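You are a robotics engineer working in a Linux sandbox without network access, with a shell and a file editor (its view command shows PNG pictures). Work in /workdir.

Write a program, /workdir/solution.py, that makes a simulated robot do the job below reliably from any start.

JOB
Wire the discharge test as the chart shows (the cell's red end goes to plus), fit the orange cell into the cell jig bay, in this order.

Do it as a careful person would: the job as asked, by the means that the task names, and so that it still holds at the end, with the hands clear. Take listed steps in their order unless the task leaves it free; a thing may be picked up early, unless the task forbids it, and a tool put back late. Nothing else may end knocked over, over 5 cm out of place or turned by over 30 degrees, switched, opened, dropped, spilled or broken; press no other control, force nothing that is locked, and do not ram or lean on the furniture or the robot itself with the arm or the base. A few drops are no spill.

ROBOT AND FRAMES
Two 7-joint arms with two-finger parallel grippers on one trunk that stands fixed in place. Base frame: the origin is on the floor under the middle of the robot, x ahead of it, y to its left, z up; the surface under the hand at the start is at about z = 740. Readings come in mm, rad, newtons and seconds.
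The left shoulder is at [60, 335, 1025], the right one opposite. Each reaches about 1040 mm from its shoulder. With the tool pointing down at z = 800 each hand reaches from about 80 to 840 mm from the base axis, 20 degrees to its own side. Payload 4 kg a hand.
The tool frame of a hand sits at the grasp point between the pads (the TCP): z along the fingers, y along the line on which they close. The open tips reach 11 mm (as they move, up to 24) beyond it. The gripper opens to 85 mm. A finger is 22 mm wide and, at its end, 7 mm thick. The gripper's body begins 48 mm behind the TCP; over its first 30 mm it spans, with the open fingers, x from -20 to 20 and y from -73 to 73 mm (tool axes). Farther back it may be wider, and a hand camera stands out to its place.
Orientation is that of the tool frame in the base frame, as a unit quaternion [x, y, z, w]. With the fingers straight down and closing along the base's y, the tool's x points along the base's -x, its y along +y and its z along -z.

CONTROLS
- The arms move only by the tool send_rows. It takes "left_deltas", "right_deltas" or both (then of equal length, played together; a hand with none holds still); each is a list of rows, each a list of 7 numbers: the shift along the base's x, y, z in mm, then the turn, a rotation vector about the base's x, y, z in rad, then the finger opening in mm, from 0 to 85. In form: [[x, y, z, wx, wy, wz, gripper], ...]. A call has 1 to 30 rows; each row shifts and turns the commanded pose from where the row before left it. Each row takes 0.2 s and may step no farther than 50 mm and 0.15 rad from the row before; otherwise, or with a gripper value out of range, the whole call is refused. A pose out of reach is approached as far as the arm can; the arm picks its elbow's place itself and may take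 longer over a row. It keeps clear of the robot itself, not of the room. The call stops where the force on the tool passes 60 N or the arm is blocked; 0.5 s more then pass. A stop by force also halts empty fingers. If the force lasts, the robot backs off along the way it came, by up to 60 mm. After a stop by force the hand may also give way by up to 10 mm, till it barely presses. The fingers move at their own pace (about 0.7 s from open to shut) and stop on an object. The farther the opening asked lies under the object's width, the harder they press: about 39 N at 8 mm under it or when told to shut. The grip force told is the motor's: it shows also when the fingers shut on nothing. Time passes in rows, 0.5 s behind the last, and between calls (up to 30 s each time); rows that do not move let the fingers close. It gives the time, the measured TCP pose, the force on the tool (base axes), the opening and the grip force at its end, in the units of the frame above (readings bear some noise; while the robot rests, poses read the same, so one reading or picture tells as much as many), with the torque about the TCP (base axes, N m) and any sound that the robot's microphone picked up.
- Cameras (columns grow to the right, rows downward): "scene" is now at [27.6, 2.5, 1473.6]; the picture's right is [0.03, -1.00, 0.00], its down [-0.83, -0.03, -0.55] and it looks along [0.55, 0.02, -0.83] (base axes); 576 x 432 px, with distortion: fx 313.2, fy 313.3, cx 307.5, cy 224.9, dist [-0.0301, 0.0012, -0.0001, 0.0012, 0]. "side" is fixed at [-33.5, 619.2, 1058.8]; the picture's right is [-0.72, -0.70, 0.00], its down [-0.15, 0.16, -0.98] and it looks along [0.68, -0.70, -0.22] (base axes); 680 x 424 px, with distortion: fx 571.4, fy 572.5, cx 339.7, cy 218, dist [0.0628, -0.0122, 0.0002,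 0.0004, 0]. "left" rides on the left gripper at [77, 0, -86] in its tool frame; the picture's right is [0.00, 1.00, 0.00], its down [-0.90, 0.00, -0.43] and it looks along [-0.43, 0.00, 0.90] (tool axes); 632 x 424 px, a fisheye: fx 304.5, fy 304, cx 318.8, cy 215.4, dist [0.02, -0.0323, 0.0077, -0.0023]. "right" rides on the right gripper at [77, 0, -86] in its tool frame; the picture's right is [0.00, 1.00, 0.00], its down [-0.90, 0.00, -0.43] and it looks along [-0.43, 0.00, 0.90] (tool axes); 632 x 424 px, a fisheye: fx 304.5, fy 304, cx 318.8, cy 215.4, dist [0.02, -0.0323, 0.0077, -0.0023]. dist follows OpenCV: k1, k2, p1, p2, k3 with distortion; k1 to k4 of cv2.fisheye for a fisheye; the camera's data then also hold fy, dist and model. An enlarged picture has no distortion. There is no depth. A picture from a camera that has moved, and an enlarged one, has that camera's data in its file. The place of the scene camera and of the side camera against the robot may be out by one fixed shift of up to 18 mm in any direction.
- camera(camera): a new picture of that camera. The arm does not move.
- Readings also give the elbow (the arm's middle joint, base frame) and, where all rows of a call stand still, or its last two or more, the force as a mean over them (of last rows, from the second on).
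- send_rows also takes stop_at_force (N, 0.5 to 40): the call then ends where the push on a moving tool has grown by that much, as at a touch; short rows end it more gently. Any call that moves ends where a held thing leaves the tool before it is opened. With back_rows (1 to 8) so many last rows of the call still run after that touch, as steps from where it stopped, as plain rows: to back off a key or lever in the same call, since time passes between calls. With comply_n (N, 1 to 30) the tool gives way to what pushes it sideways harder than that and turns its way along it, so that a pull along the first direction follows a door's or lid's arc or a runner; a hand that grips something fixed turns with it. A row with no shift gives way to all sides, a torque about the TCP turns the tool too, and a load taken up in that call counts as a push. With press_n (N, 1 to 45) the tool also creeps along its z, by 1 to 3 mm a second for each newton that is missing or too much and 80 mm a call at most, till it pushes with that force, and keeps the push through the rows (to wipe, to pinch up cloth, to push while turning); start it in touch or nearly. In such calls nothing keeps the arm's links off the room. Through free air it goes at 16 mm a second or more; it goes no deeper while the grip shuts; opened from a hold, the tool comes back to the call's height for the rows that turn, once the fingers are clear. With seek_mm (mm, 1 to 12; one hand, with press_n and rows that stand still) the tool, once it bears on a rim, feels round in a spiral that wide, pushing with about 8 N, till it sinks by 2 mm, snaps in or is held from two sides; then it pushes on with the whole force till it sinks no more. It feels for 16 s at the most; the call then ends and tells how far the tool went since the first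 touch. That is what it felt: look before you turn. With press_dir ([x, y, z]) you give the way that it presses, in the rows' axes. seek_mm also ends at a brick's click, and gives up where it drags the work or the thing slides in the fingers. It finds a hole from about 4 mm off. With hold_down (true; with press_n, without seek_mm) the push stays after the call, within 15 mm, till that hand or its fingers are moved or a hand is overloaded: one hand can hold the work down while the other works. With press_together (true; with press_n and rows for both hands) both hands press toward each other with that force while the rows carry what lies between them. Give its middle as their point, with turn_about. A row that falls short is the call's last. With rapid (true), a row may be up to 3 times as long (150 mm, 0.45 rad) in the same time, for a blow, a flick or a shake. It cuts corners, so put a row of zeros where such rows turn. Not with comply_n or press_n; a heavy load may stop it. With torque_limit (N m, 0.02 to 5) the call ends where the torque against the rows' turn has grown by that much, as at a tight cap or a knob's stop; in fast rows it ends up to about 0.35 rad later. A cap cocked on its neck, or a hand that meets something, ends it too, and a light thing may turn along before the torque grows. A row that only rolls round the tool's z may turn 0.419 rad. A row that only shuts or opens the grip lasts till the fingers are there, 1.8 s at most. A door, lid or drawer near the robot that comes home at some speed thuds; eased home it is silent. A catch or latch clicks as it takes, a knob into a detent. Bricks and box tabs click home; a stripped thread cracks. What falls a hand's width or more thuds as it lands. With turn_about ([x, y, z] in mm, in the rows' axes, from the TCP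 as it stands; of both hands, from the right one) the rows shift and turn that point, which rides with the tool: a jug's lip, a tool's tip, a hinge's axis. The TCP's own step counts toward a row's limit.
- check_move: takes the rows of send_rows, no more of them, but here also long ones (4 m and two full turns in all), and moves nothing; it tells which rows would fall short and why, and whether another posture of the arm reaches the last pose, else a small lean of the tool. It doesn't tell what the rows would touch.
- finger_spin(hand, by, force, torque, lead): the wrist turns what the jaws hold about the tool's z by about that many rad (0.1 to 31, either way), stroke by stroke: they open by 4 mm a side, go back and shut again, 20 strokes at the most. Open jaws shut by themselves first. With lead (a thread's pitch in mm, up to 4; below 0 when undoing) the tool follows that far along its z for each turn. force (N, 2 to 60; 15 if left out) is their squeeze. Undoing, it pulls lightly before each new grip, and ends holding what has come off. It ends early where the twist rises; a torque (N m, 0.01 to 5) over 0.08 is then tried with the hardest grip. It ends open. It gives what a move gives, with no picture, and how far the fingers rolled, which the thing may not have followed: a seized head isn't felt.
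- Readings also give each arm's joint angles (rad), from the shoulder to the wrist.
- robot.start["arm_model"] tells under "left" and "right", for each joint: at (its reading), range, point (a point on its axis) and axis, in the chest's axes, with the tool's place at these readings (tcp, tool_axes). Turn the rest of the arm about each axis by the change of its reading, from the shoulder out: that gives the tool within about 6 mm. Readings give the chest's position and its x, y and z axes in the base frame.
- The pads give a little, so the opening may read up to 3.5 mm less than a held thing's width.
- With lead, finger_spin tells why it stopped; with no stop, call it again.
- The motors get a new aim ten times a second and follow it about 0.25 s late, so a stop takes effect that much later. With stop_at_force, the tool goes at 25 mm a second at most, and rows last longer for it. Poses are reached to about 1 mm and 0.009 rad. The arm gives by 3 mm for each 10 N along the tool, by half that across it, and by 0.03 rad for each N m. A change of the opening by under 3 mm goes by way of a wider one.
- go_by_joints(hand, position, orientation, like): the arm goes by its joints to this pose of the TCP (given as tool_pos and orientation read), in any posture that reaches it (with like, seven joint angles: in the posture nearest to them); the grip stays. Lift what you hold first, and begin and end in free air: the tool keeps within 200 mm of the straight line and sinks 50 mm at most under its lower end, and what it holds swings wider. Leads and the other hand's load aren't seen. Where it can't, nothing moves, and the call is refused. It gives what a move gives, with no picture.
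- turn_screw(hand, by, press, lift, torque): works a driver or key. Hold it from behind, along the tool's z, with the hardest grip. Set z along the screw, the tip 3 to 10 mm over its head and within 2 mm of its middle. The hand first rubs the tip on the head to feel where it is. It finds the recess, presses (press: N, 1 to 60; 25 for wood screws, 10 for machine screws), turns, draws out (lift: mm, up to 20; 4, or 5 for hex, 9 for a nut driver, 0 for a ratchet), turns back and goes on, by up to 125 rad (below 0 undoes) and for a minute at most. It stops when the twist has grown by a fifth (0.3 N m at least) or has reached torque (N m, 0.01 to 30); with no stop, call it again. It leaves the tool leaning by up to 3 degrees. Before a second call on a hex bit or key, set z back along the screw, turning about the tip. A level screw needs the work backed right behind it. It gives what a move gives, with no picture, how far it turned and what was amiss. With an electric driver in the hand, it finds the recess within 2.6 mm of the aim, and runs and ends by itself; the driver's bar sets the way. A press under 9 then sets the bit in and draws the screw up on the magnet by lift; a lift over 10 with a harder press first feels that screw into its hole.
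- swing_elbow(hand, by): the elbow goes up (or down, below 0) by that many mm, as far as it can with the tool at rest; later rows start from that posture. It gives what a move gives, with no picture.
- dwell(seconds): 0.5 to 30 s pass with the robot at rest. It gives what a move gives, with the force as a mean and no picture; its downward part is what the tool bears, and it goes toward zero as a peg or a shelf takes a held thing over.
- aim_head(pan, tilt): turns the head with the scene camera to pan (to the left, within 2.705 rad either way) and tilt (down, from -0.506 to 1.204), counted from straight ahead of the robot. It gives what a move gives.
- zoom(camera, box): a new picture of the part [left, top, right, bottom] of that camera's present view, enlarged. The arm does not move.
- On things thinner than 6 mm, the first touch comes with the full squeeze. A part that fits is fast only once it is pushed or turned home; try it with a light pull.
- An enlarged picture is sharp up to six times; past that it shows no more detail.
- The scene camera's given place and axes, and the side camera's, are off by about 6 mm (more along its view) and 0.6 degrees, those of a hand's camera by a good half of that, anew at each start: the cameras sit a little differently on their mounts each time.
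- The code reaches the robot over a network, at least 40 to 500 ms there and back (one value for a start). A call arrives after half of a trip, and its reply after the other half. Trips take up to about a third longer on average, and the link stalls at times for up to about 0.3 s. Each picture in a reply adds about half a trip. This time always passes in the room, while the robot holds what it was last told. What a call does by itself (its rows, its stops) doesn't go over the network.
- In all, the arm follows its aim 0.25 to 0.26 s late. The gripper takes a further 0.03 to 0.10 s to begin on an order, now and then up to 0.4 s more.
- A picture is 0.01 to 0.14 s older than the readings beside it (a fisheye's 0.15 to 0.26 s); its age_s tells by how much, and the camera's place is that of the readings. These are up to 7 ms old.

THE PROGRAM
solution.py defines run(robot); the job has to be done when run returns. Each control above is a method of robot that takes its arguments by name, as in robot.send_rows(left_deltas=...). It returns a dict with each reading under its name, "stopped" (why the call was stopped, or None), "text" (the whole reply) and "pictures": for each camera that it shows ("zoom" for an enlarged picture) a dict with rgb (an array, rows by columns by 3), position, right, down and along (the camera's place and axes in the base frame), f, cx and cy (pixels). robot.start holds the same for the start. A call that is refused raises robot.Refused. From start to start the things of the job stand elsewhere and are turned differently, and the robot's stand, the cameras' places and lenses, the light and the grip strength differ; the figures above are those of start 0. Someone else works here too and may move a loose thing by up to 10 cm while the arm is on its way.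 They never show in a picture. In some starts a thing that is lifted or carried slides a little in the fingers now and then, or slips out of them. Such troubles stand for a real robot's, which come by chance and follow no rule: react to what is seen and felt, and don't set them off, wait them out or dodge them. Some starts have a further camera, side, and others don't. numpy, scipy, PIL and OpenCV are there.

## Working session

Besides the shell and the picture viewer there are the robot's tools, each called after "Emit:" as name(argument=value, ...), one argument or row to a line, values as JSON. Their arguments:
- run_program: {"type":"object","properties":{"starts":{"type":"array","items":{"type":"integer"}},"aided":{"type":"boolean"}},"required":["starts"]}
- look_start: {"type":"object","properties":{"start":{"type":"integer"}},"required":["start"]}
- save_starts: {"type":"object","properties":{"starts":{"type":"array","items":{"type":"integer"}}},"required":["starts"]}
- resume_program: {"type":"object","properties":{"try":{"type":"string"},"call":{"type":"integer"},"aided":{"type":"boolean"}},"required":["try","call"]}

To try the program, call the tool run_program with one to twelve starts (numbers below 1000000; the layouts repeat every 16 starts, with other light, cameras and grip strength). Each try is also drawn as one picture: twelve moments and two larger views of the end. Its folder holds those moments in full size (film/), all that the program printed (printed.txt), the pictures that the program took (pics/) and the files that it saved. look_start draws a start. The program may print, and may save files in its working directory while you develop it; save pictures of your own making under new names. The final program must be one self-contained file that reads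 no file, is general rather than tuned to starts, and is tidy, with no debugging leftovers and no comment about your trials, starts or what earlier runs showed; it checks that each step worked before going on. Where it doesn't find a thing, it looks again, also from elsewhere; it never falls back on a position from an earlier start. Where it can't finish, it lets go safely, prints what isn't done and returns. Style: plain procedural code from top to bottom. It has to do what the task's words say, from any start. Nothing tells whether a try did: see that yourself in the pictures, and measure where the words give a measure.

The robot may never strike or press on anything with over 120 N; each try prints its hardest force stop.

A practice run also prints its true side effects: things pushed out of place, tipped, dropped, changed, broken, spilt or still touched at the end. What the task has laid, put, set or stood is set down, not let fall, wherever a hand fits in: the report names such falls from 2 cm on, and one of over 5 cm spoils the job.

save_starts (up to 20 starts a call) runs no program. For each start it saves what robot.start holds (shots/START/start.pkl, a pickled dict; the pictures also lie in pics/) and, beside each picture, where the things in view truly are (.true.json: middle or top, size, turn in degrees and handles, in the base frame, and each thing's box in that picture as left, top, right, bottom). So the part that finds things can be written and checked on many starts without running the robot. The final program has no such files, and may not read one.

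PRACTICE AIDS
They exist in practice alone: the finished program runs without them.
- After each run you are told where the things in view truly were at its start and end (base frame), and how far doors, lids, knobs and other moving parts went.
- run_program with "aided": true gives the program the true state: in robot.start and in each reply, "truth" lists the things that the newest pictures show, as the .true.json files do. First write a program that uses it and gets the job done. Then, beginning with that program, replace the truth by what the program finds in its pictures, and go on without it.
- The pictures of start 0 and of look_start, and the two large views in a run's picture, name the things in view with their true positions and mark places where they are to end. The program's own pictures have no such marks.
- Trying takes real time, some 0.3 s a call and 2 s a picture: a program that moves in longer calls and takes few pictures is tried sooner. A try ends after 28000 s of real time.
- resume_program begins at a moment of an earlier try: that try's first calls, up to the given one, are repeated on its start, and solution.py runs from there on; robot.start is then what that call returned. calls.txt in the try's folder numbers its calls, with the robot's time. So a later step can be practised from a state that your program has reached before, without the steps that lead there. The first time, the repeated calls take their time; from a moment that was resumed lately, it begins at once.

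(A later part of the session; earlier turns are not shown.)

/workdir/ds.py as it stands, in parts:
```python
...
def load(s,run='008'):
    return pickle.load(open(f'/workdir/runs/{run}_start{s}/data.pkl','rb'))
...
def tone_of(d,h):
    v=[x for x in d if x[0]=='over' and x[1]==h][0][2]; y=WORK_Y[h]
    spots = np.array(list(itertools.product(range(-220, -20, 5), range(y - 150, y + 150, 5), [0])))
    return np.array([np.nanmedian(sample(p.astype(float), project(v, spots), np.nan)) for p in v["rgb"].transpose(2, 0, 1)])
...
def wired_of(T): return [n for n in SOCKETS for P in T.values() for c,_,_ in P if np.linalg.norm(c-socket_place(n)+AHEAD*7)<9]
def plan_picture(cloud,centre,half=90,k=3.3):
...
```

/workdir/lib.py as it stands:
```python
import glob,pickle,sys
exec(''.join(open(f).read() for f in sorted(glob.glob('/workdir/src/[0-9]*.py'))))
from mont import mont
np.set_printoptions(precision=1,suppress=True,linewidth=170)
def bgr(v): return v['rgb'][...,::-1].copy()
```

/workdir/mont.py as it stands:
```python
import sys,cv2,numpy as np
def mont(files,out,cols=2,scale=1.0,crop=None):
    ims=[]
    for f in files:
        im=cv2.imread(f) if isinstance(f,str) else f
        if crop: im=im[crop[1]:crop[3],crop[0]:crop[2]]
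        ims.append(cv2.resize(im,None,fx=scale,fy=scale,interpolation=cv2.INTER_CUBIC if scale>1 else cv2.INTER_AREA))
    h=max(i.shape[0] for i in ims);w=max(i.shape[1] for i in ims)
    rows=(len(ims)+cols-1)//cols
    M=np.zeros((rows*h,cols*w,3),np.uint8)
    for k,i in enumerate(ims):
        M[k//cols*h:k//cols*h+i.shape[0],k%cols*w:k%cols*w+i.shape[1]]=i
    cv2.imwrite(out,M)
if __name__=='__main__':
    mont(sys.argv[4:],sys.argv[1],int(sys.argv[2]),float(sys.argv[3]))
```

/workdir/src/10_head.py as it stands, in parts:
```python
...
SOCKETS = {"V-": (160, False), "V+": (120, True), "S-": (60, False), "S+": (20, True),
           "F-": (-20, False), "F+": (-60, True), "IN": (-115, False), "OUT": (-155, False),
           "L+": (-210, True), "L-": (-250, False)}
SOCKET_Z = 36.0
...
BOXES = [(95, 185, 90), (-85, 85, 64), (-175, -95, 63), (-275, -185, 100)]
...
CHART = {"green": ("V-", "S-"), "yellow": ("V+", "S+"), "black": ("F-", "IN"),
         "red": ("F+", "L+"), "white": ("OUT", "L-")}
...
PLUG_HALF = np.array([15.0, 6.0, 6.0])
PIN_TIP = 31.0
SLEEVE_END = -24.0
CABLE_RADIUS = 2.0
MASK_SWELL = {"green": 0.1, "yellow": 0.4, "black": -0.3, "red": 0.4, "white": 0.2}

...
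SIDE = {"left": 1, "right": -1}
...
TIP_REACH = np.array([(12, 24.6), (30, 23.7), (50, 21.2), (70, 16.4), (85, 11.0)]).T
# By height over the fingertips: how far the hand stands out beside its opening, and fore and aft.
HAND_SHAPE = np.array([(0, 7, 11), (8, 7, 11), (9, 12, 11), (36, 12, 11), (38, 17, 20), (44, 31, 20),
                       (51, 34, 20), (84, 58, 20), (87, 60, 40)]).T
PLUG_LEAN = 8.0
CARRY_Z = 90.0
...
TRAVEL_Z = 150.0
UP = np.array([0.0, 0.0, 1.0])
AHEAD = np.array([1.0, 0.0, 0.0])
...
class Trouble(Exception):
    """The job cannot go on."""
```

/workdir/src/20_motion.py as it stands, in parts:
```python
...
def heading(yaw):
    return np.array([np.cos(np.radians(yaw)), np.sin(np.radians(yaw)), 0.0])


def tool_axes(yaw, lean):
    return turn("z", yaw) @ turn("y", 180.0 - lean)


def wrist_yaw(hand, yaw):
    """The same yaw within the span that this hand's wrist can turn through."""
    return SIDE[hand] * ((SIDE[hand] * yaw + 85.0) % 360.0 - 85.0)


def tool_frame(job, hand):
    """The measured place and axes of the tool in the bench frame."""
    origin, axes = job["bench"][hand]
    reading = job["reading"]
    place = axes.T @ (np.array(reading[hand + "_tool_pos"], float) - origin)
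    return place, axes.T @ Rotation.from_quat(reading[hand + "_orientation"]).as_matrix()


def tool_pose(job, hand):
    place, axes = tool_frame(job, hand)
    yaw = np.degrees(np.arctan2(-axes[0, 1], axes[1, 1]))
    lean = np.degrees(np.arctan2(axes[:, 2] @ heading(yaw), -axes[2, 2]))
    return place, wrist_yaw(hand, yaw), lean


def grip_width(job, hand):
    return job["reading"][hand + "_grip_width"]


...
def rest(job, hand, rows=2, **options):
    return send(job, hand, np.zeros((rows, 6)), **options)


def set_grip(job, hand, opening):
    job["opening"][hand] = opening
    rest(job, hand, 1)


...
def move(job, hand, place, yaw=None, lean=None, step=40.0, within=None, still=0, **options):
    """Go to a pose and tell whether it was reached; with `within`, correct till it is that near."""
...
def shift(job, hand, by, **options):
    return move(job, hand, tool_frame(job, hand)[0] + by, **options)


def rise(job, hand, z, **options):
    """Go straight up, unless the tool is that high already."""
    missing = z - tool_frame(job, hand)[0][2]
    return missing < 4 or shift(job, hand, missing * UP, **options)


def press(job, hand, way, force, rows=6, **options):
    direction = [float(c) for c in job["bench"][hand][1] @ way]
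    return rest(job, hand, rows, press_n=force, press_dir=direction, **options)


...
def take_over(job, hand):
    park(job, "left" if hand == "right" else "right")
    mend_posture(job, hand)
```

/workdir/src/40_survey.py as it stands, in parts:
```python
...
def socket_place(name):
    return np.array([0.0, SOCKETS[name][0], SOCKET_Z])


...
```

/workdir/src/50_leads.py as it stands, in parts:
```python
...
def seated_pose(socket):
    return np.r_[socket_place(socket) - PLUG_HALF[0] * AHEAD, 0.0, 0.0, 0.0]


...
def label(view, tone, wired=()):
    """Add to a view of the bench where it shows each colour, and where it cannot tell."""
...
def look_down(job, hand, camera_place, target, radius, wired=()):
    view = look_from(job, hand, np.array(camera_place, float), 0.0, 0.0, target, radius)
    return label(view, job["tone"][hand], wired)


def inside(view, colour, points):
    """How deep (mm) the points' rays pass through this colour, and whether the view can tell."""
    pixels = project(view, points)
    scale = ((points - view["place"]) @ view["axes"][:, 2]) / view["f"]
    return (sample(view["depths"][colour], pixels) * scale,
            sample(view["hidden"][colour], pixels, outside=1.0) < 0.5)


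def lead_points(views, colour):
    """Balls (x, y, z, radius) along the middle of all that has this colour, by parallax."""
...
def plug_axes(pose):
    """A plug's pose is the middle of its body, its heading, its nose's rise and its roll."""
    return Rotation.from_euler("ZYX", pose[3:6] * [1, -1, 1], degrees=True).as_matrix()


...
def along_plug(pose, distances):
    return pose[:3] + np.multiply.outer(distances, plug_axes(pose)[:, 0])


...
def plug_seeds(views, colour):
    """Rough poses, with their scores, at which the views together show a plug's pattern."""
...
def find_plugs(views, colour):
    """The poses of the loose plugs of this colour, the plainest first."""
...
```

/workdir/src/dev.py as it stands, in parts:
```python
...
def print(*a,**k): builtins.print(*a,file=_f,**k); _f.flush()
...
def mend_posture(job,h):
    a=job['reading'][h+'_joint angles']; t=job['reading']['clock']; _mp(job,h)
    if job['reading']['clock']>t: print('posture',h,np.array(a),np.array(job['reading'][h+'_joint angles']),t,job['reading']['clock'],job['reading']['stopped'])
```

```bash
cd /workdir; python3 - <<'E'
def sub(f,a,b,n=1):
    s=open(f).read(); assert s.count(a)>=1,(f,a); open(f,'w').write(s.replace(a,b,n))
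sub('src/10_head.py','''# By height over the fingertips: how far the hand stands out beside its opening, and fore and aft.
HAND_SHAPE = np.array([(0, 7, 11), (8, 7, 11), (9, 12, 11), (36, 12, 11), (38, 17, 20), (44, 31, 20),
                       (51, 34, 20), (84, 58, 20), (87, 60, 40)]).T
''','''# By height over the fingertips: how far the hand stands out beside its opening, ahead and behind.
HAND_SHAPE = np.array([(0, 7, 11, 11), (8, 7, 11, 11), (9, 12, 11, 11), (36, 12, 11, 11), (38, 17, 20, 20),
                       (44, 31, 20, 20), (51, 34, 20, 20), (84, 58, 20, 20), (87, 60, 40, 100)]).T
WRIST_SPAN = (-62.0, 178.0)
GENTLE = 5.0
''')
sub('src/10_head.py','CABLE_RADIUS = 2.0\n','SEATED_GAP = 3.0\n')
sub('src/10_head.py','SLEEVE_END = -24.0\n','')
E
cat >> src/50_leads.py <<'E'


def socket_gap(view, colour, socket):
    """How far a plug of this colour stands out of the socket; None where it holds no such plug."""
    behind = np.arange(0.0, 45.0, 0.5)
    depth, told = inside(view, colour, socket_place(socket) + PLUG_HALF[2] * UP - np.outer(behind, AHEAD))
    if not (depth[behind < 16] > 3.0).any():
        return None
    gap = behind[(depth > 3.0).argmax()] - 3.5
    body = (behind > gap + 4) & (behind < gap + 26) & told
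    return gap if body.sum() > 16 and np.mean(depth[body] > 2.5) > 0.7 else None


def inspect_sockets(job, hand, colour):
    """Look at a lead's sockets from above, note which are wired, and give their gaps."""
    left, right = (SOCKETS[socket][0] for socket in CHART[colour])
    middle = (left + right) / 2
    view = look_down(job, hand, [-10, middle, 256], [-25, middle, SOCKET_Z], (left - right) / 2 + 25)
    gaps = {socket: socket_gap(view, colour, socket) for socket in CHART[colour]}
    job["wired"] -= set(gaps)
    job["wired"] |= {socket for socket, gap in gaps.items() if gap is not None and gap < SEATED_GAP}
    return gaps


def loose_ends(job, hand, colour, count):
    """Rough places of up to this many loose plugs of a lead, from left to right."""
    home = np.mean([SOCKETS[socket][0] for socket in CHART[colour]])
    ends, views = [], []
    for x, y in [(-110, home), (-150, home + 130), (-150, home - 130)]:
        views.append(look_down(job, hand, [x, y, 310], [-110, y, 0], 190, job["wired"]))
        for _, seed in plug_seeds(views[-1:], colour):
            if all(np.linalg.norm(seed[:3] - end) > 14 for end in ends):
                ends.append(seed[:3])
        if len(ends) >= count:
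            break
    if not ends:
        balls = lead_points(views, colour)
        ends = list(balls[np.argsort(-balls[:, 3])[:1], :3])
    return sorted(ends[:count], key=lambda end: -end[1])


def fixed_points(views, centre, wired):
    """Balls that stand for the instruments, the wired plugs, the foam and the tray."""
    points = []
    for right, left, top in BOXES:
        points += [(x, y, z, 3) for x in (0,) for y in range(right, left + 1, 5) for z in range(0, top + 1, 5)]
        points += [(x, y, top, 3) for x in range(0, 101, 10) for y in range(right, left + 1, 10)]
        points += [(x, y, z, 3) for x in range(0, 101, 10) for y in (right, left) for z in range(0, top, 10)]
        points += [(x, (right + left) / 2 + y, 1, 3) for x in (-10, -5) for y in (-8, 0, 8)]
    points += [(-x, SOCKETS[socket][0], SOCKET_Z, 7) for socket in wired for x in range(5, 30, 5)]
    grid = np.array(list(itertools.product(range(-120, 121, 4), range(-120, 121, 4), (4, 12, 20))))
    grid = grid + centre * [1, 1, 0]
    depth, told = np.array([inside(view, "stock", grid) for view in views]).transpose(1, 0, 2)
    stock = grid[((depth > 2) | (told == 0)).all(0) & (told.sum(0) > 0)]
    return np.concatenate([points, np.c_[stock, np.full(len(stock), 2.0)]])


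def survey(job, hand, centre):
    """Three close views of a place, and by colour the balls of all that lies there."""
    views = [look_down(job, hand, [min(centre[0] + x, -50), centre[1] + y, 235], centre, 88, job["wired"])
             for x, y in [(-75, 0), (10, 60), (10, -60)]]
    cloud = {colour: lead_points(views, colour) for colour in (*CHART, "metal")}
    cloud["fixed"] = fixed_points(views, centre, job["wired"])
    return views, cloud
E
cat > src/60_grasps.py <<'E'


# ---------------------------------------------------------------- choosing where to take hold

def hand_room(balls, tips, yaw, lean, opening):
    """The least distance from the balls to a hand, with all between its fingers, in this pose."""
    x, y, z = ((balls[:, :3] - tips) @ tool_axes(yaw, lean)).T
    beside, ahead, behind = (np.interp(balls[:, 3] - z, HAND_SHAPE[0], row) for row in HAND_SHAPE[1:])
    beyond = np.array([np.abs(y) - opening / 2 - beside, np.maximum(-x - ahead, x - behind), z])
    distance = np.linalg.norm(np.maximum(beyond, 0), axis=0) + np.minimum(beyond.max(0), 0)
    return (distance - balls[:, 3]).min()


def within_wrist(hand, yaw):
    return WRIST_SPAN[0] <= SIDE[hand] * wrist_yaw(hand, yaw) <= WRIST_SPAN[1]


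def levelled(plug):
    """The plug's pose, set flat on the bench where it is that within what the pictures can tell."""
    if plug[2] < 8 and -3 < plug[4] < 4.5:
        return np.r_[plug[:2], PLUG_HALF[2], plug[3], 0.0, plug[5]]
    return plug


def plug_grasp(hand, plug, colour, cloud):
    """The roomiest grasp of a plug's body, as its room and (tips, yaw, lean, opening)."""
    others = []
    for shade, balls in cloud.items():
        x, y, _ = ((balls[:, :3] - plug[:3]) @ plug_axes(plug)).T
        body = (shade in (colour, "metal")) & (np.abs(y) < 7) & (x > -42) & (x < 20)
        pin = (shade != "fixed") & (np.abs(y) < 4) & (x > 13) & (x < 36)
        others.append(balls[~body & ~pin])
    others = np.concatenate(others)
    x, y, z = ((others[:, :3] - plug[:3]) @ plug_axes(plug)).T
    covered = np.count_nonzero((x > 0) & (x < 31) & (np.abs(y) < 9) & (z > 1)) > 2
    if covered or not within_wrist(hand, plug[3]) or abs(plug[4]) > 14 or abs(plug[5]) > 25:
        return -np.inf, None
    options = []
    for opening, back, sink in itertools.product((20.0, 17.0), (4.0, 8.0), (2.0, 0.3)):
        tips = along_plug(plug, -back) - sink * UP
        grasp = tips, plug[3], PLUG_LEAN + plug[4], opening
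        options.append((min(hand_room(others, *grasp), 2.0) - 0.1 * len(options), grasp))
    return max(options, key=lambda option: option[0])


def cable_course(balls, end):
    """Along the cable from a plug at `end`: each point's way from it, place and heading toward it."""
    balls = balls[np.unique(np.round(balls[:, :3] / 2.5), axis=0, return_index=True)[1]]
    gaps = spatial.distance.cdist(balls[:, :3], balls[:, :3])
    first = np.linalg.norm(balls[:, :3] - end, axis=1).argmin()
    ways = sparse.csgraph.dijkstra(np.where(gaps < 20, gaps, 0), indices=first)
    course = []
    for k in np.flatnonzero((ways > 38) & (ways < 120) & (balls[:, 3] < 3.4)):
        near = (gaps[k] < 10) & (np.abs(ways - ways[k]) < 14)
        middle = balls[near, :3].mean(0)
        _, spreads, directions = np.linalg.svd(balls[near, :2] - middle[:2])
        if near.sum() >= 5 and spreads[1] < 0.25 * spreads[0]:
            toward = -directions[0] * np.sign((balls[near, :2] - middle[:2]) @ directions[0] @ ways[near])
            course.append((ways[near].mean(), middle, np.degrees(np.arctan2(toward[1], toward[0]))))
    return course


def cable_grasp(hand, end, colour, cloud):
    """The roomiest pinch of the cable behind a plug: room, (tips, yaw, lean, opening), way, heading."""
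    own = cloud[colour]
    foreign = np.concatenate([balls for shade, balls in cloud.items() if shade not in (colour, "metal")])
    options = [(-np.inf, None, 0.0, 0.0)]
    for way, place, toward in cable_course(own, end) if len(own) else []:
        beside = np.abs((own[:, :3] - place) @ heading(toward + 90)) > 4.5
        yaw = toward if within_wrist(hand, toward) else toward + 180
        grasp = place - UP * min(5.0, place[2] + 1.0), yaw, 0.0, 12.0
        room = hand_room(np.concatenate([foreign, own[beside]]), *grasp)
        options.append((min(room, 3.0) - 0.02 * (way - 38) - 0.03 * place[2], grasp, way, toward))
    return max(options, key=lambda option: option[0])


def clear_spot(job, hand, colour, socket, end):
    """The freest place before a socket to lay a plug that now lies at `end`."""
    best = np.array([-72.0, SOCKETS[socket][0], PLUG_HALF[2]])
    _, cloud = survey(job, hand, best - 20 * AHEAD)
    balls = np.concatenate([balls for shade, balls in cloud.items() if shade not in (colour, "metal")])
    options = []
    for x, y in itertools.product(range(-60, 11, 10), range(-72, 73, 6)):
        spot = best + [x, y, 0]
        along, across = np.abs(balls[:, :2] - spot[:2]).T
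        room = (np.hypot(np.maximum(along - 30, 0), across) - balls[:, 3]).min()
        stale = np.linalg.norm(spot - end) < 15
        options.append((min(room, 26.0) - 0.04 * np.hypot(x, y) - 6.0 * stale, spot))
    return max(options, key=lambda option: option[0])[1]
E
cat > src/70_wiring.py <<'E'


# ---------------------------------------------------------------- wiring

def take(job, hand, tips, yaw, lean, opening):
    """Come down along the fingers and shut them: the width held, or 0 where the way was barred."""
    way = tool_axes(yaw, lean)[:, 2]
    place = tips - way * np.interp(opening, *TIP_REACH)
    job["opening"][hand] = opening
    rise(job, hand, TRAVEL_Z)
    if not (move(job, hand, place - way * (TRAVEL_Z - place[2]), yaw, lean)
            and move(job, hand, place - way * 55, yaw, lean)
            and move(job, hand, place - way * 10, yaw, lean, step=5.0, within=0.6, stop_at_force=GENTLE)):
        return 0.0
    move(job, hand, place, yaw, lean, step=2.0, stop_at_force=GENTLE)
    if np.linalg.norm(tool_frame(job, hand)[0] - place) > 3.0:
        return 0.0
    set_grip(job, hand, 0.0)
    rest(job, hand, 1)
    return grip_width(job, hand)


def let_go(job, hand, opening):
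    """Open the fingers and draw them up and away."""
    set_grip(job, hand, opening)
    place, axes = tool_frame(job, hand)
    shift(job, hand, -axes[:, 2] * max(110.0 - place[2], 20.0), step=15.0)


def set_down(job, hand, z, opening):
    """Lower what the hand holds till the tool is at z or it touches, and let go."""
    shift(job, hand, (z - tool_frame(job, hand)[0][2]) * UP, step=5.0, stop_at_force=GENTLE)
    let_go(job, hand, opening)


def holds_plug(job, hand):
    return 10.8 < grip_width(job, hand) < 12.9


def push_home(job, hand, home):
    """Push the held plug ahead, feeling for the hole if need be; tell whether it went in."""
    for force, step in [(GENTLE, 2.0), (15.0, 1.5)]:
        move(job, hand, home + 10 * AHEAD, step=step, stop_at_force=force)
        if "snap" in job["reading"]["text"]:
            return True
    if holds_plug(job, hand) and tool_frame(job, hand)[0][0] < home[0] - 1.5:
        press(job, hand, AHEAD, 18, rows=3, seek_mm=6)
    return "snap" in job["reading"]["text"] or abs(tool_frame(job, hand)[0][0] - home[0]) < 1.5


def plug_in(job, hand, plug, grasp, socket):
    """Carry a plug to its socket and seat it, or else put it back; tell whether it is seated."""
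    take(job, hand, *grasp)
    if not holds_plug(job, hand):
        let_go(job, hand, grasp[3])
        return False
    origin, axes = tool_frame(job, hand)
    _, yaw, lean = tool_pose(job, hand)
    level = lean - plug[4]
    home = seated_pose(socket)[:3] - tool_axes(0.0, level) @ ((plug[:3] - origin) @ axes * [1, 0, 1])
    ready = home - 30 * AHEAD
    route = [([*origin[:2], CARRY_Z], yaw, lean), ([min(origin[0], ready[0]), origin[1], CARRY_Z], yaw, lean),
             ([*ready[:2], CARRY_Z], 0.0, level), (ready, 0.0, level)]
    for done, pose in enumerate(route):
        if not move(job, hand, *pose, step=5.0, stop_at_force=8.0) or not holds_plug(job, hand):
            break
    else:
        move(job, hand, ready, 0.0, level, within=0.5)
        if push_home(job, hand, home):
            let_go(job, hand, 21.0)
            return True
        done = len(route)
    if grip_width(job, hand) > 3:
        for pose in reversed(route[:done]):
            move(job, hand, *pose, step=15.0)
        set_down(job, hand, origin[2], grasp[3])
    else:
        let_go(job, hand, grasp[3])
    return False


def reseat(job, hand, socket, gap):
    """Push home a plug that stands out of its socket, or else lay it on the bench."""
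    plug = seated_pose(socket)[:3] - gap * AHEAD
    if take(job, hand, plug - 6 * AHEAD - 2 * UP, 0.0, PLUG_LEAN, 24.0) < 10:
        let_go(job, hand, 24.0)
    elif push_home(job, hand, tool_frame(job, hand)[0] + gap * AHEAD):
        let_go(job, hand, 21.0)
    else:
        shift(job, hand, -45 * AHEAD, step=5.0)
        set_down(job, hand, 29.0, 20.0)


def move_end(job, hand, grasp, way, toward, spot):
    """Draw a plug out by its cable and lay it on the spot, pointing at the instruments."""
    if not 0.4 < take(job, hand, *grasp) < 6.0:
        let_go(job, hand, grasp[3])
        return False
    yaw = SIDE[hand] * np.clip(SIDE[hand] * wrist_yaw(hand, grasp[1] - toward), *WRIST_SPAN)
    start = tool_frame(job, hand)[0]
    high = min(way + 95.0, 140.0)
    drawn = start - 25 * heading(toward)
    end = np.r_[spot[:2], 34.0] - way * AHEAD
    for place, turned in [([*drawn[:2], start[2] + 45], grasp[1]), ([*drawn[:2], high], grasp[1]),
                          ([end[0] + 10 + way / 2, end[1], high], yaw), (end, yaw)]:
        move(job, hand, place, turned, 0.0, step=5.0, stop_at_force=GENTLE)
    held = grip_width(job, hand) > 0.4
    set_down(job, hand, end[2], grasp[3])
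    return held


def work_on_end(job, hand, colour, end, socket, mishaps):
    """Plug a loose end in, or bring it into the clear first; tell whether that went well."""
    views, cloud = survey(job, hand, end - 12 * AHEAD)
    plugs = [levelled(p) for p in find_plugs(views, colour) if np.linalg.norm(p[:3] - end) < 20]
    room, grasp = plug_grasp(hand, plugs[0], colour, cloud) if plugs else (-np.inf, None)
    if room > (-1.0, 1.0, np.inf)[mishaps % 3]:
        return plug_in(job, hand, plugs[0], grasp, socket)
    pinch_room, *pinch = cable_grasp(hand, plugs[0][:3] if plugs else end, colour, cloud)
    if pinch_room > max(min(room, -1.5), -2.0 - mishaps):
        return move_end(job, hand, *pinch, clear_spot(job, hand, colour, socket, end))
    return room > -2.0 - mishaps and plug_in(job, hand, plugs[0], grasp, socket)


def wire_lead(job, colour):
    """Work on a lead till both its plugs are seen seated; tell whether they were so already."""
    hand = "left" if SOCKETS[CHART[colour][0]][0] > 0 else "right"
    take_over(job, hand)
    mishaps = 0
    for attempt in range(11):
        gaps = inspect_sockets(job, hand, colour)
        free = [socket for socket in CHART[colour] if socket not in job["wired"]]
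        if not free or attempt == 10:
            return attempt == 0
        proud = [socket for socket in free if gaps[socket] is not None]
        if proud:
            reseat(job, hand, proud[0], gaps[proud[0]])
            continue
        ends = loose_ends(job, hand, colour, len(free))
        if not ends:
            return False
        # The end with the longer way goes first, as that draws the cable clear of the other.
        pairs = sorted(zip(ends, free), key=lambda pair: -abs(pair[0][1] - SOCKETS[pair[1]][0]))
        end, socket = pairs[attempt // 4 % len(pairs)]
        mishaps = 0 if work_on_end(job, hand, colour, end, socket, mishaps) else mishaps + 1
        mend_posture(job, hand)


def wire_all(job):
    """Go over the leads till one whole round finds nothing left to do."""
    for _ in range(4):
        if all([wire_lead(job, colour) for colour in CHART]):
            return
    if len(job["wired"]) < len(SOCKETS):
        raise Trouble("not every plug could be seated")
E
cat > c7.py <<'E'
from ds import *
import time
ims=[]
for s in [int(a) for a in sys.argv[1:]]:
    b,d=load(s)
    fin=[x for x in d if x[0]=='final'][0]
    for v in [x for x in d if x[0]=='bay'][0][2]:
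        label(v,tone_of(d,'left'))
        print(s,'gaps',[(k,socket_gap(v,c,k)) for c in CHART for k in CHART[c] if abs(SOCKETS[k][0])<70],[k for k in('S-','S+','F-','F+') if k not in wired_of(fin[3])])
    L=[x for x in d if x[0]=='local']
    for i,x in enumerate(L):
        h=x[1]; W=wired_of(x[3]); col=x[4]
        vs=[label(v,tone_of(d,h),W) for v in x[2]]
        t=time.time()
        cloud={c:lead_points(vs,c) for c in (*CHART,'metal')}; cloud['fixed']=fixed_points(vs,x[5],W)
        P=[levelled(p) for p in find_plugs(vs,col) if np.linalg.norm(p[:3]-x[5])<20]
        r,g=plug_grasp(h,P[0],col,cloud)
        pr,pg,way,tw=cable_grasp(h,P[0][:3],col,cloud)
        if r<1.9 or pr<2: print(s,i,col,P[0],'room %.1f'%r,g and (g[3],),'pinch %.1f way %.0f toward %.0f'%(pr,way,tw),pg and pg[0],'%.1fs'%(time.time()-t))
        if r<1 or pr<1:
            im,Q=plan_picture({c:B for c,B in cloud.items() if c!='fixed'},x[5],80,2.2)
            for q in cloud['fixed'][cloud['fixed'][:,2]<40]: cv2.circle(im,Q(q),1,(255,0,255),-1)
            cv2.line(im,Q(along_plug(P[0],-15)),Q(along_plug(P[0],31)),(255,255,0),1)
            if pg: cv2.circle(im,Q(pg[0]),8,(255,255,0),1)
            cv2.putText(im,'%d/%d %.1f %.1f'%(s,i,r,pr),(3,15),0,.5,(0,0,0),1)
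            ims.append(im)
pickle.dump(ims,open('/tmp/ims%s.pkl'%sys.argv[1],'wb'))
E
(python3 c7.py 1 2 3 4 5 > /tmp/a.txt 2>&1 &  python3 c7.py 6 7 9 10 12 > /tmp/b.txt 2>&1; wait); cut -c1-200 /tmp/a.txt /tmp/b.txt | sed 's/np.float64//g'
```

```text
1 gaps [('S-', (3.5)), ('S+', (3.0)), ('F-', (3.0)), ('F+', None)] ['F+']
1 gaps [('S-', (3.0)), ('S+', (3.0)), ('F-', (3.0)), ('F+', None)] ['F+']
1 7 red [-118.2  -97.2    6.    67.1    0.    -0.4] room -inf None pinch 2.8 way 39 toward 65 [-132.5 -132.6   -0.1] 1.8s
1 8 white [ -85.1 -264.5    6.   -11.9    0.    -1. ] room 2.0 (20.0,) pinch -4.9 way 78 toward -8 [-162.4 -252.4   -1. ] 2.0s
1 9 white [ -37.1 -196.1    6.    13.     0.    -0.2] room -12.1 (17.0,) pinch -1.1 way 90 toward 15 [-120.9 -213.7   -1. ] 1.4s
2 gaps [('S-', (3.5)), ('S+', (4.0)), ('F-', (3.5)), ('F+', (7.0))] []
2 gaps [('S-', (3.0)), ('S+', (3.0)), ('F-', (3.0)), ('F+', (6.0))] []
2 1 green [-135.8  109.4    6.   -10.9    0.     4.1] room -0.4 (20.0,) pinch 2.7 way 49 toward -47 [-179.5  129.1   -1. ] 1.2s
2 2 yellow [-68.5  43.8   6.  -12.9   0.    0.2] room -4.3 (17.0,) pinch 2.6 way 54 toward 6 [-121.8   52.1   -1. ] 1.4s
2 3 yellow [-45.8  91.6   6.   23.3   0.   -3.5] room 1.0 (17.0,) pinch 2.1 way 81 toward 29 [-115.5   50.8   -1. ] 1.4s
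2 5 black [-66.8 -99.8   6.  -28.7   0.    3.4] room -3.1 (17.0,) pinch -2.6 way 83 toward -34 [-137.7  -59.6   -1. ] 1.6s
2 7 red [-50.9 -80.1   7.7  26.3  -8.5  -3.2] room 2.0 (20.0,) pinch -1.2 way 89 toward 31 [-129. -120.   12.] 1.7s
3 gaps [('S-', None), ('S+', (3.5)), ('F-', (3.5)), ('F+', (6.0))] ['S-']
3 gaps [('S-', None), ('S+', (3.0)), ('F-', (3.0)), ('F+', (6.5))] ['S-']
3 1 green [-41.6 180.4   6.   43.2   0.    1.6] room -9.6 (17.0,) pinch 1.7 way 62 toward 19 [-78.4 149.   22.8] 1.9s
3 3 yellow [-57.2 104.1   6.   32.5   0.   -4.2] room -7.4 (20.0,) pinch 2.1 way 81 toward 29 [-127.    63.4   -1. ] 1.9s
3 4 black [-82.3   5.9   6.   -6.1   0.   -3.6] room -4.7 (17.0,) pinch 2.8 way 44 toward -10 [-123.7    9.8   -0.7] 2.1s
3 7 red [ -68.1 -122.5    6.    39.4    0.    -3.3] room -inf None pinch 2.9 way 38 toward 38 [ -96.6 -146.7   -0.9] 1.7s
3 9 white [ -32.3 -184.1    6.    11.8    0.     0.7] room -4.3 (17.0,) pinch -4.6 way 83 toward 12 [-114.7 -199.7   -1. ] 1.8s
4 gaps [('S-', (3.0)), ('S+', (3.0)), ('F-', (3.0)), ('F+', (3.5))] []
4 gaps [('S-', (3.0)), ('S+', (3.0)), ('F-', (3.0)), ('F+', (3.0))] []
4 2 yellow [-112.2   29.4    6.    13.7    0.     3.2] room 2.0 (20.0,) pinch 1.2 way 39 toward 14 [-148.8   21.    -1. ] 2.3s
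4 7 red [-104.8 -107.3    6.    60.5    0.    -2.9] room -3.0 (17.0,) pinch 2.7 way 49 toward 54 [-130.3 -151.7   -1. ] 1.6s
4 9 white [ -30.1 -238.2    2.3  -15.1   -7.5    3.2] room -inf None pinch 0.4 way 47 toward -29 [ -74.3 -223.8   -1. ] 1.6s
5 gaps [('S-', None), ('S+', (4.0)), ('F-', (4.0)), ('F+', None)] ['S-', 'F+']
5 gaps [('S-', None), ('S+', (3.5)), ('F-', (3.5)), ('F+', None)] ['S-', 'F+']
5 1 green [-76.1  79.7   6.  -38.4   0.    3.8] room -inf None pinch 2.8 way 39 toward -38 [-106.7  104.9   -0.4] 1.7s
5 3 yellow [-30.7  58.3   6.   -0.4   0.   -4.5] room -inf None pinch 2.7 way 48 toward -4 [-78.7  58.3  -1. ] 1.5s
5 6 red [-154.5 -155.9    6.   -16.3    0.     3.8] room -0.1 (20.0,) pinch 2.5 way 56 toward -9 [-207.6 -141.5   -0.7] 2.2s
5 7 red [-113.6 -101.7    6.    62.9    0.    -3.2] room -inf None pinch 2.2 way 69 toward 54 [-147.2 -161.7    0.7] 1.4s
5 8 white [ -62.2 -210.5    6.   -11.6    0.    -1.7] room -inf None pinch 2.7 way 46 toward -6 [-106.6 -201.6   -0.3] 1.5s
6 gaps [('S-', None), ('S+', (3.5)), ('F-', (3.5)), ('F+', None)] ['S-', 'F+']
6 gaps [('S-', None), ('S+', (3.5)), ('F-', (4.0)), ('F+', None)] ['S-', 'F+']
6 1 green [-46.4  89.    6.  -24.2   0.    2.2] room -8.2 (17.0,) pinch 2.8 way 42 toward -20 [-83.4 106.1  -1. ] 1.9s
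6 3 yellow [-50.2  75.2   6.   12.2   0.   -7.2] room -inf None pinch 2.8 way 41 toward 13 [-90.3  65.4  -0.2] 2.3s
6 5 black [-119.2  -63.3    6.   -12.5    0.    -1.3] room -4.0 (20.0,) pinch 2.5 way 57 toward -46 [-169.7  -39.7   -0.9] 2.1s
6 6 red [ -69.3 -133.3    6.   -13.9    0.     3.5] room -3.9 (17.0,) pinch 2.3 way 67 toward 2 [-134.8 -122.8   -1. ] 2.0s
6 7 red [ -53.3 -100.4    6.    35.7    0.    -4. ] room -12.5 (20.0,) pinch 2.5 way 59 toward 37 [ -98.  -134.8   -1. ] 1.8s
6 9 white [ -30.3 -235.2    6.   -16.9    0.    -1.4] room -inf None pinch 1.7 way 50 toward -4 [ -46.3 -249.    30.2] 1.4s
7 gaps [('S-', (3.5)), ('S+', (5.5)), ('F-', (4.0)), ('F+', (4.0))] []
7 gaps [('S-', (3.5)), ('S+', (4.5)), ('F-', (3.5)), ('F+', (3.5))] []
7 1 green [-125.9  126.8    6.   -48.3    0.    -0.5] room 1.7 (20.0,) pinch 2.8 way 38 toward -54 [-149.9  156.3    2.1] 1.2s
7 2 yellow [-72.2  54.7   6.  -12.2   0.    3.4] room -12.7 (20.0,) pinch -4.9 way 72 toward -0 [-143.2   65.7   -1. ] 1.5s
7 3 yellow [-53.2  97.9   6.   28.    0.   -3.8] room -12.6 (17.0,) pinch -11.4 way 78 toward 25 [-123.8   64.9   -1. ] 1.7s
7 4 black [-68.4   8.2   6.    4.2   0.   -2.4] room -inf None pinch -8.8 way 71 toward -4 [-136.9    5.2   -1. ] 1.9s
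7 5 black [-31.1 -52.1   6.    5.7   0.    5.3] room -inf None pinch 2.8 way 38 toward 7 [-68.7 -55.1   0.6] 1.7s
7 7 red [ -55.6 -137.4    6.    25.4    0.    -4. ] room -inf None pinch 2.8 way 40 toward 24 [ -91.2 -155.1    0.8] 1.6s
7 8 white [-121.8 -254.3    6.    31.3    0.     3.2] room -21.7 (20.0,) pinch 2.4 way 60 toward 40 [-171.3 -286.3   -0.7] 2.3s
7 9 white [-105.2 -150.5    8.6   61.2   -1.5    0.5] room -3.6 (17.0,) pinch 2.7 way 44 toward 57 [-125.9 -189.3    1.2] 1.8s
9 gaps [('S-', (3.5)), ('S+', (4.0)), ('F-', (4.5)), ('F+', (5.0))] []
9 gaps [('S-', (3.5)), ('S+', (3.5)), ('F-', (3.5)), ('F+', (3.5))] []
9 1 green [-30.7 117.9   6.    2.3   0.    3.6] room -inf None pinch 2.8 way 41 toward 3 [-71.3 117.1  -0.5] 1.7s
9 3 yellow [-46.6  91.6   6.   24.5   0.   -5. ] room 0.2 (17.0,) pinch -3.8 way 89 toward 26 [-129.6   57.3   -1. ] 1.9s
9 6 red [ -52.3 -186.1    6.    22.3    0.     2.2] room 1.8 (20.0,) pinch 2.9 way 38 toward 24 [ -86.9 -199.9   -0.9] 2.0s
9 7 red [ -63.  -132.8    6.    27.4    0.    -4.9] room -inf None pinch 2.9 way 38 toward 26 [ -96.1 -150.8   -0.9] 1.9s
9 9 white [-101.3 -149.8    6.    57.6    0.     0.5] room -0.6 (17.0,) pinch 2.7 way 45 toward 53 [-125.7 -189.3    0. ] 2.1s
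10 gaps [('S-', (3.5)), ('S+', (3.5)), ('F-', (3.5)), ('F+', None)] ['F+']
10 gaps [('S-', (4.0)), ('S+', (3.5)), ('F-', (3.5)), ('F+', None)] ['F+']
10 3 yellow [-58.9 102.    6.   33.3   0.   -4.5] room 2.0 (20.0,) pinch 1.9 way 91 toward 36 [-135.8   55.4   -1. ] 1.8s
10 7 red [-119.7  -93.9    6.    69.1    0.    -3.9] room -inf None pinch 2.8 way 40 toward 66 [-133.4 -131.2   -0.6] 1.2s
10 9 white [ -30.8 -222.9    6.    -5.6    0.     6.4] room -inf None pinch -5.1 way 82 toward -9 [-110.  -211.5   -1. ] 2.1s
12 gaps [('S-', (3.0)), ('S+', (2.5)), ('F-', (3.0)), ('F+', None)] ['F+']
12 gaps [('S-', (3.0)), ('S+', (3.0)), ('F-', (3.0)), ('F+', None)] ['F+']
12 3 yellow [-54.8  98.    6.   30.1   0.   -4.3] room 2.0 (20.0,) pinch -1.5 way 87 toward 31 [-131.6   57.    -1. ] 2.1s
12 5 black [ -79.4 -110.6    6.   -45.6    0.     3.1] room 1.8 (20.0,) pinch 2.9 way 38 toward -44 [-104.9  -83.8    0.1] 1.5s
12 7 red [ -82.4 -116.5    6.    48.3    0.    -5. ] room -inf None pinch 2.8 way 39 toward 45 [-109.1 -146.8   -0.2] 1.7s
12 8 white [ -78.  -305.6    6.    20.1    0.     3.4] room 2.0 (20.0,) pinch -0.6 way 39 toward 15 [-116.2 -317.6   -0.2] 1.3s
12 9 white [ -28.3 -241.7    6.   -21.     0.     0.4] room -inf None pinch 1.8 way 44 toward -6 [ -47.6 -247.6   31.1] 1.2s
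```

```bash
cd /workdir; python3 - <<'E'
import pickle
from mont import mont
A=pickle.load(open('/tmp/ims1.pkl','rb')); B=pickle.load(open('/tmp/ims6.pkl','rb')); print(len(A),len(B))
mont(A,'v/a.png',5,1); mont(B,'v/b.png',6,.9)
E
```

```text
19 23
```

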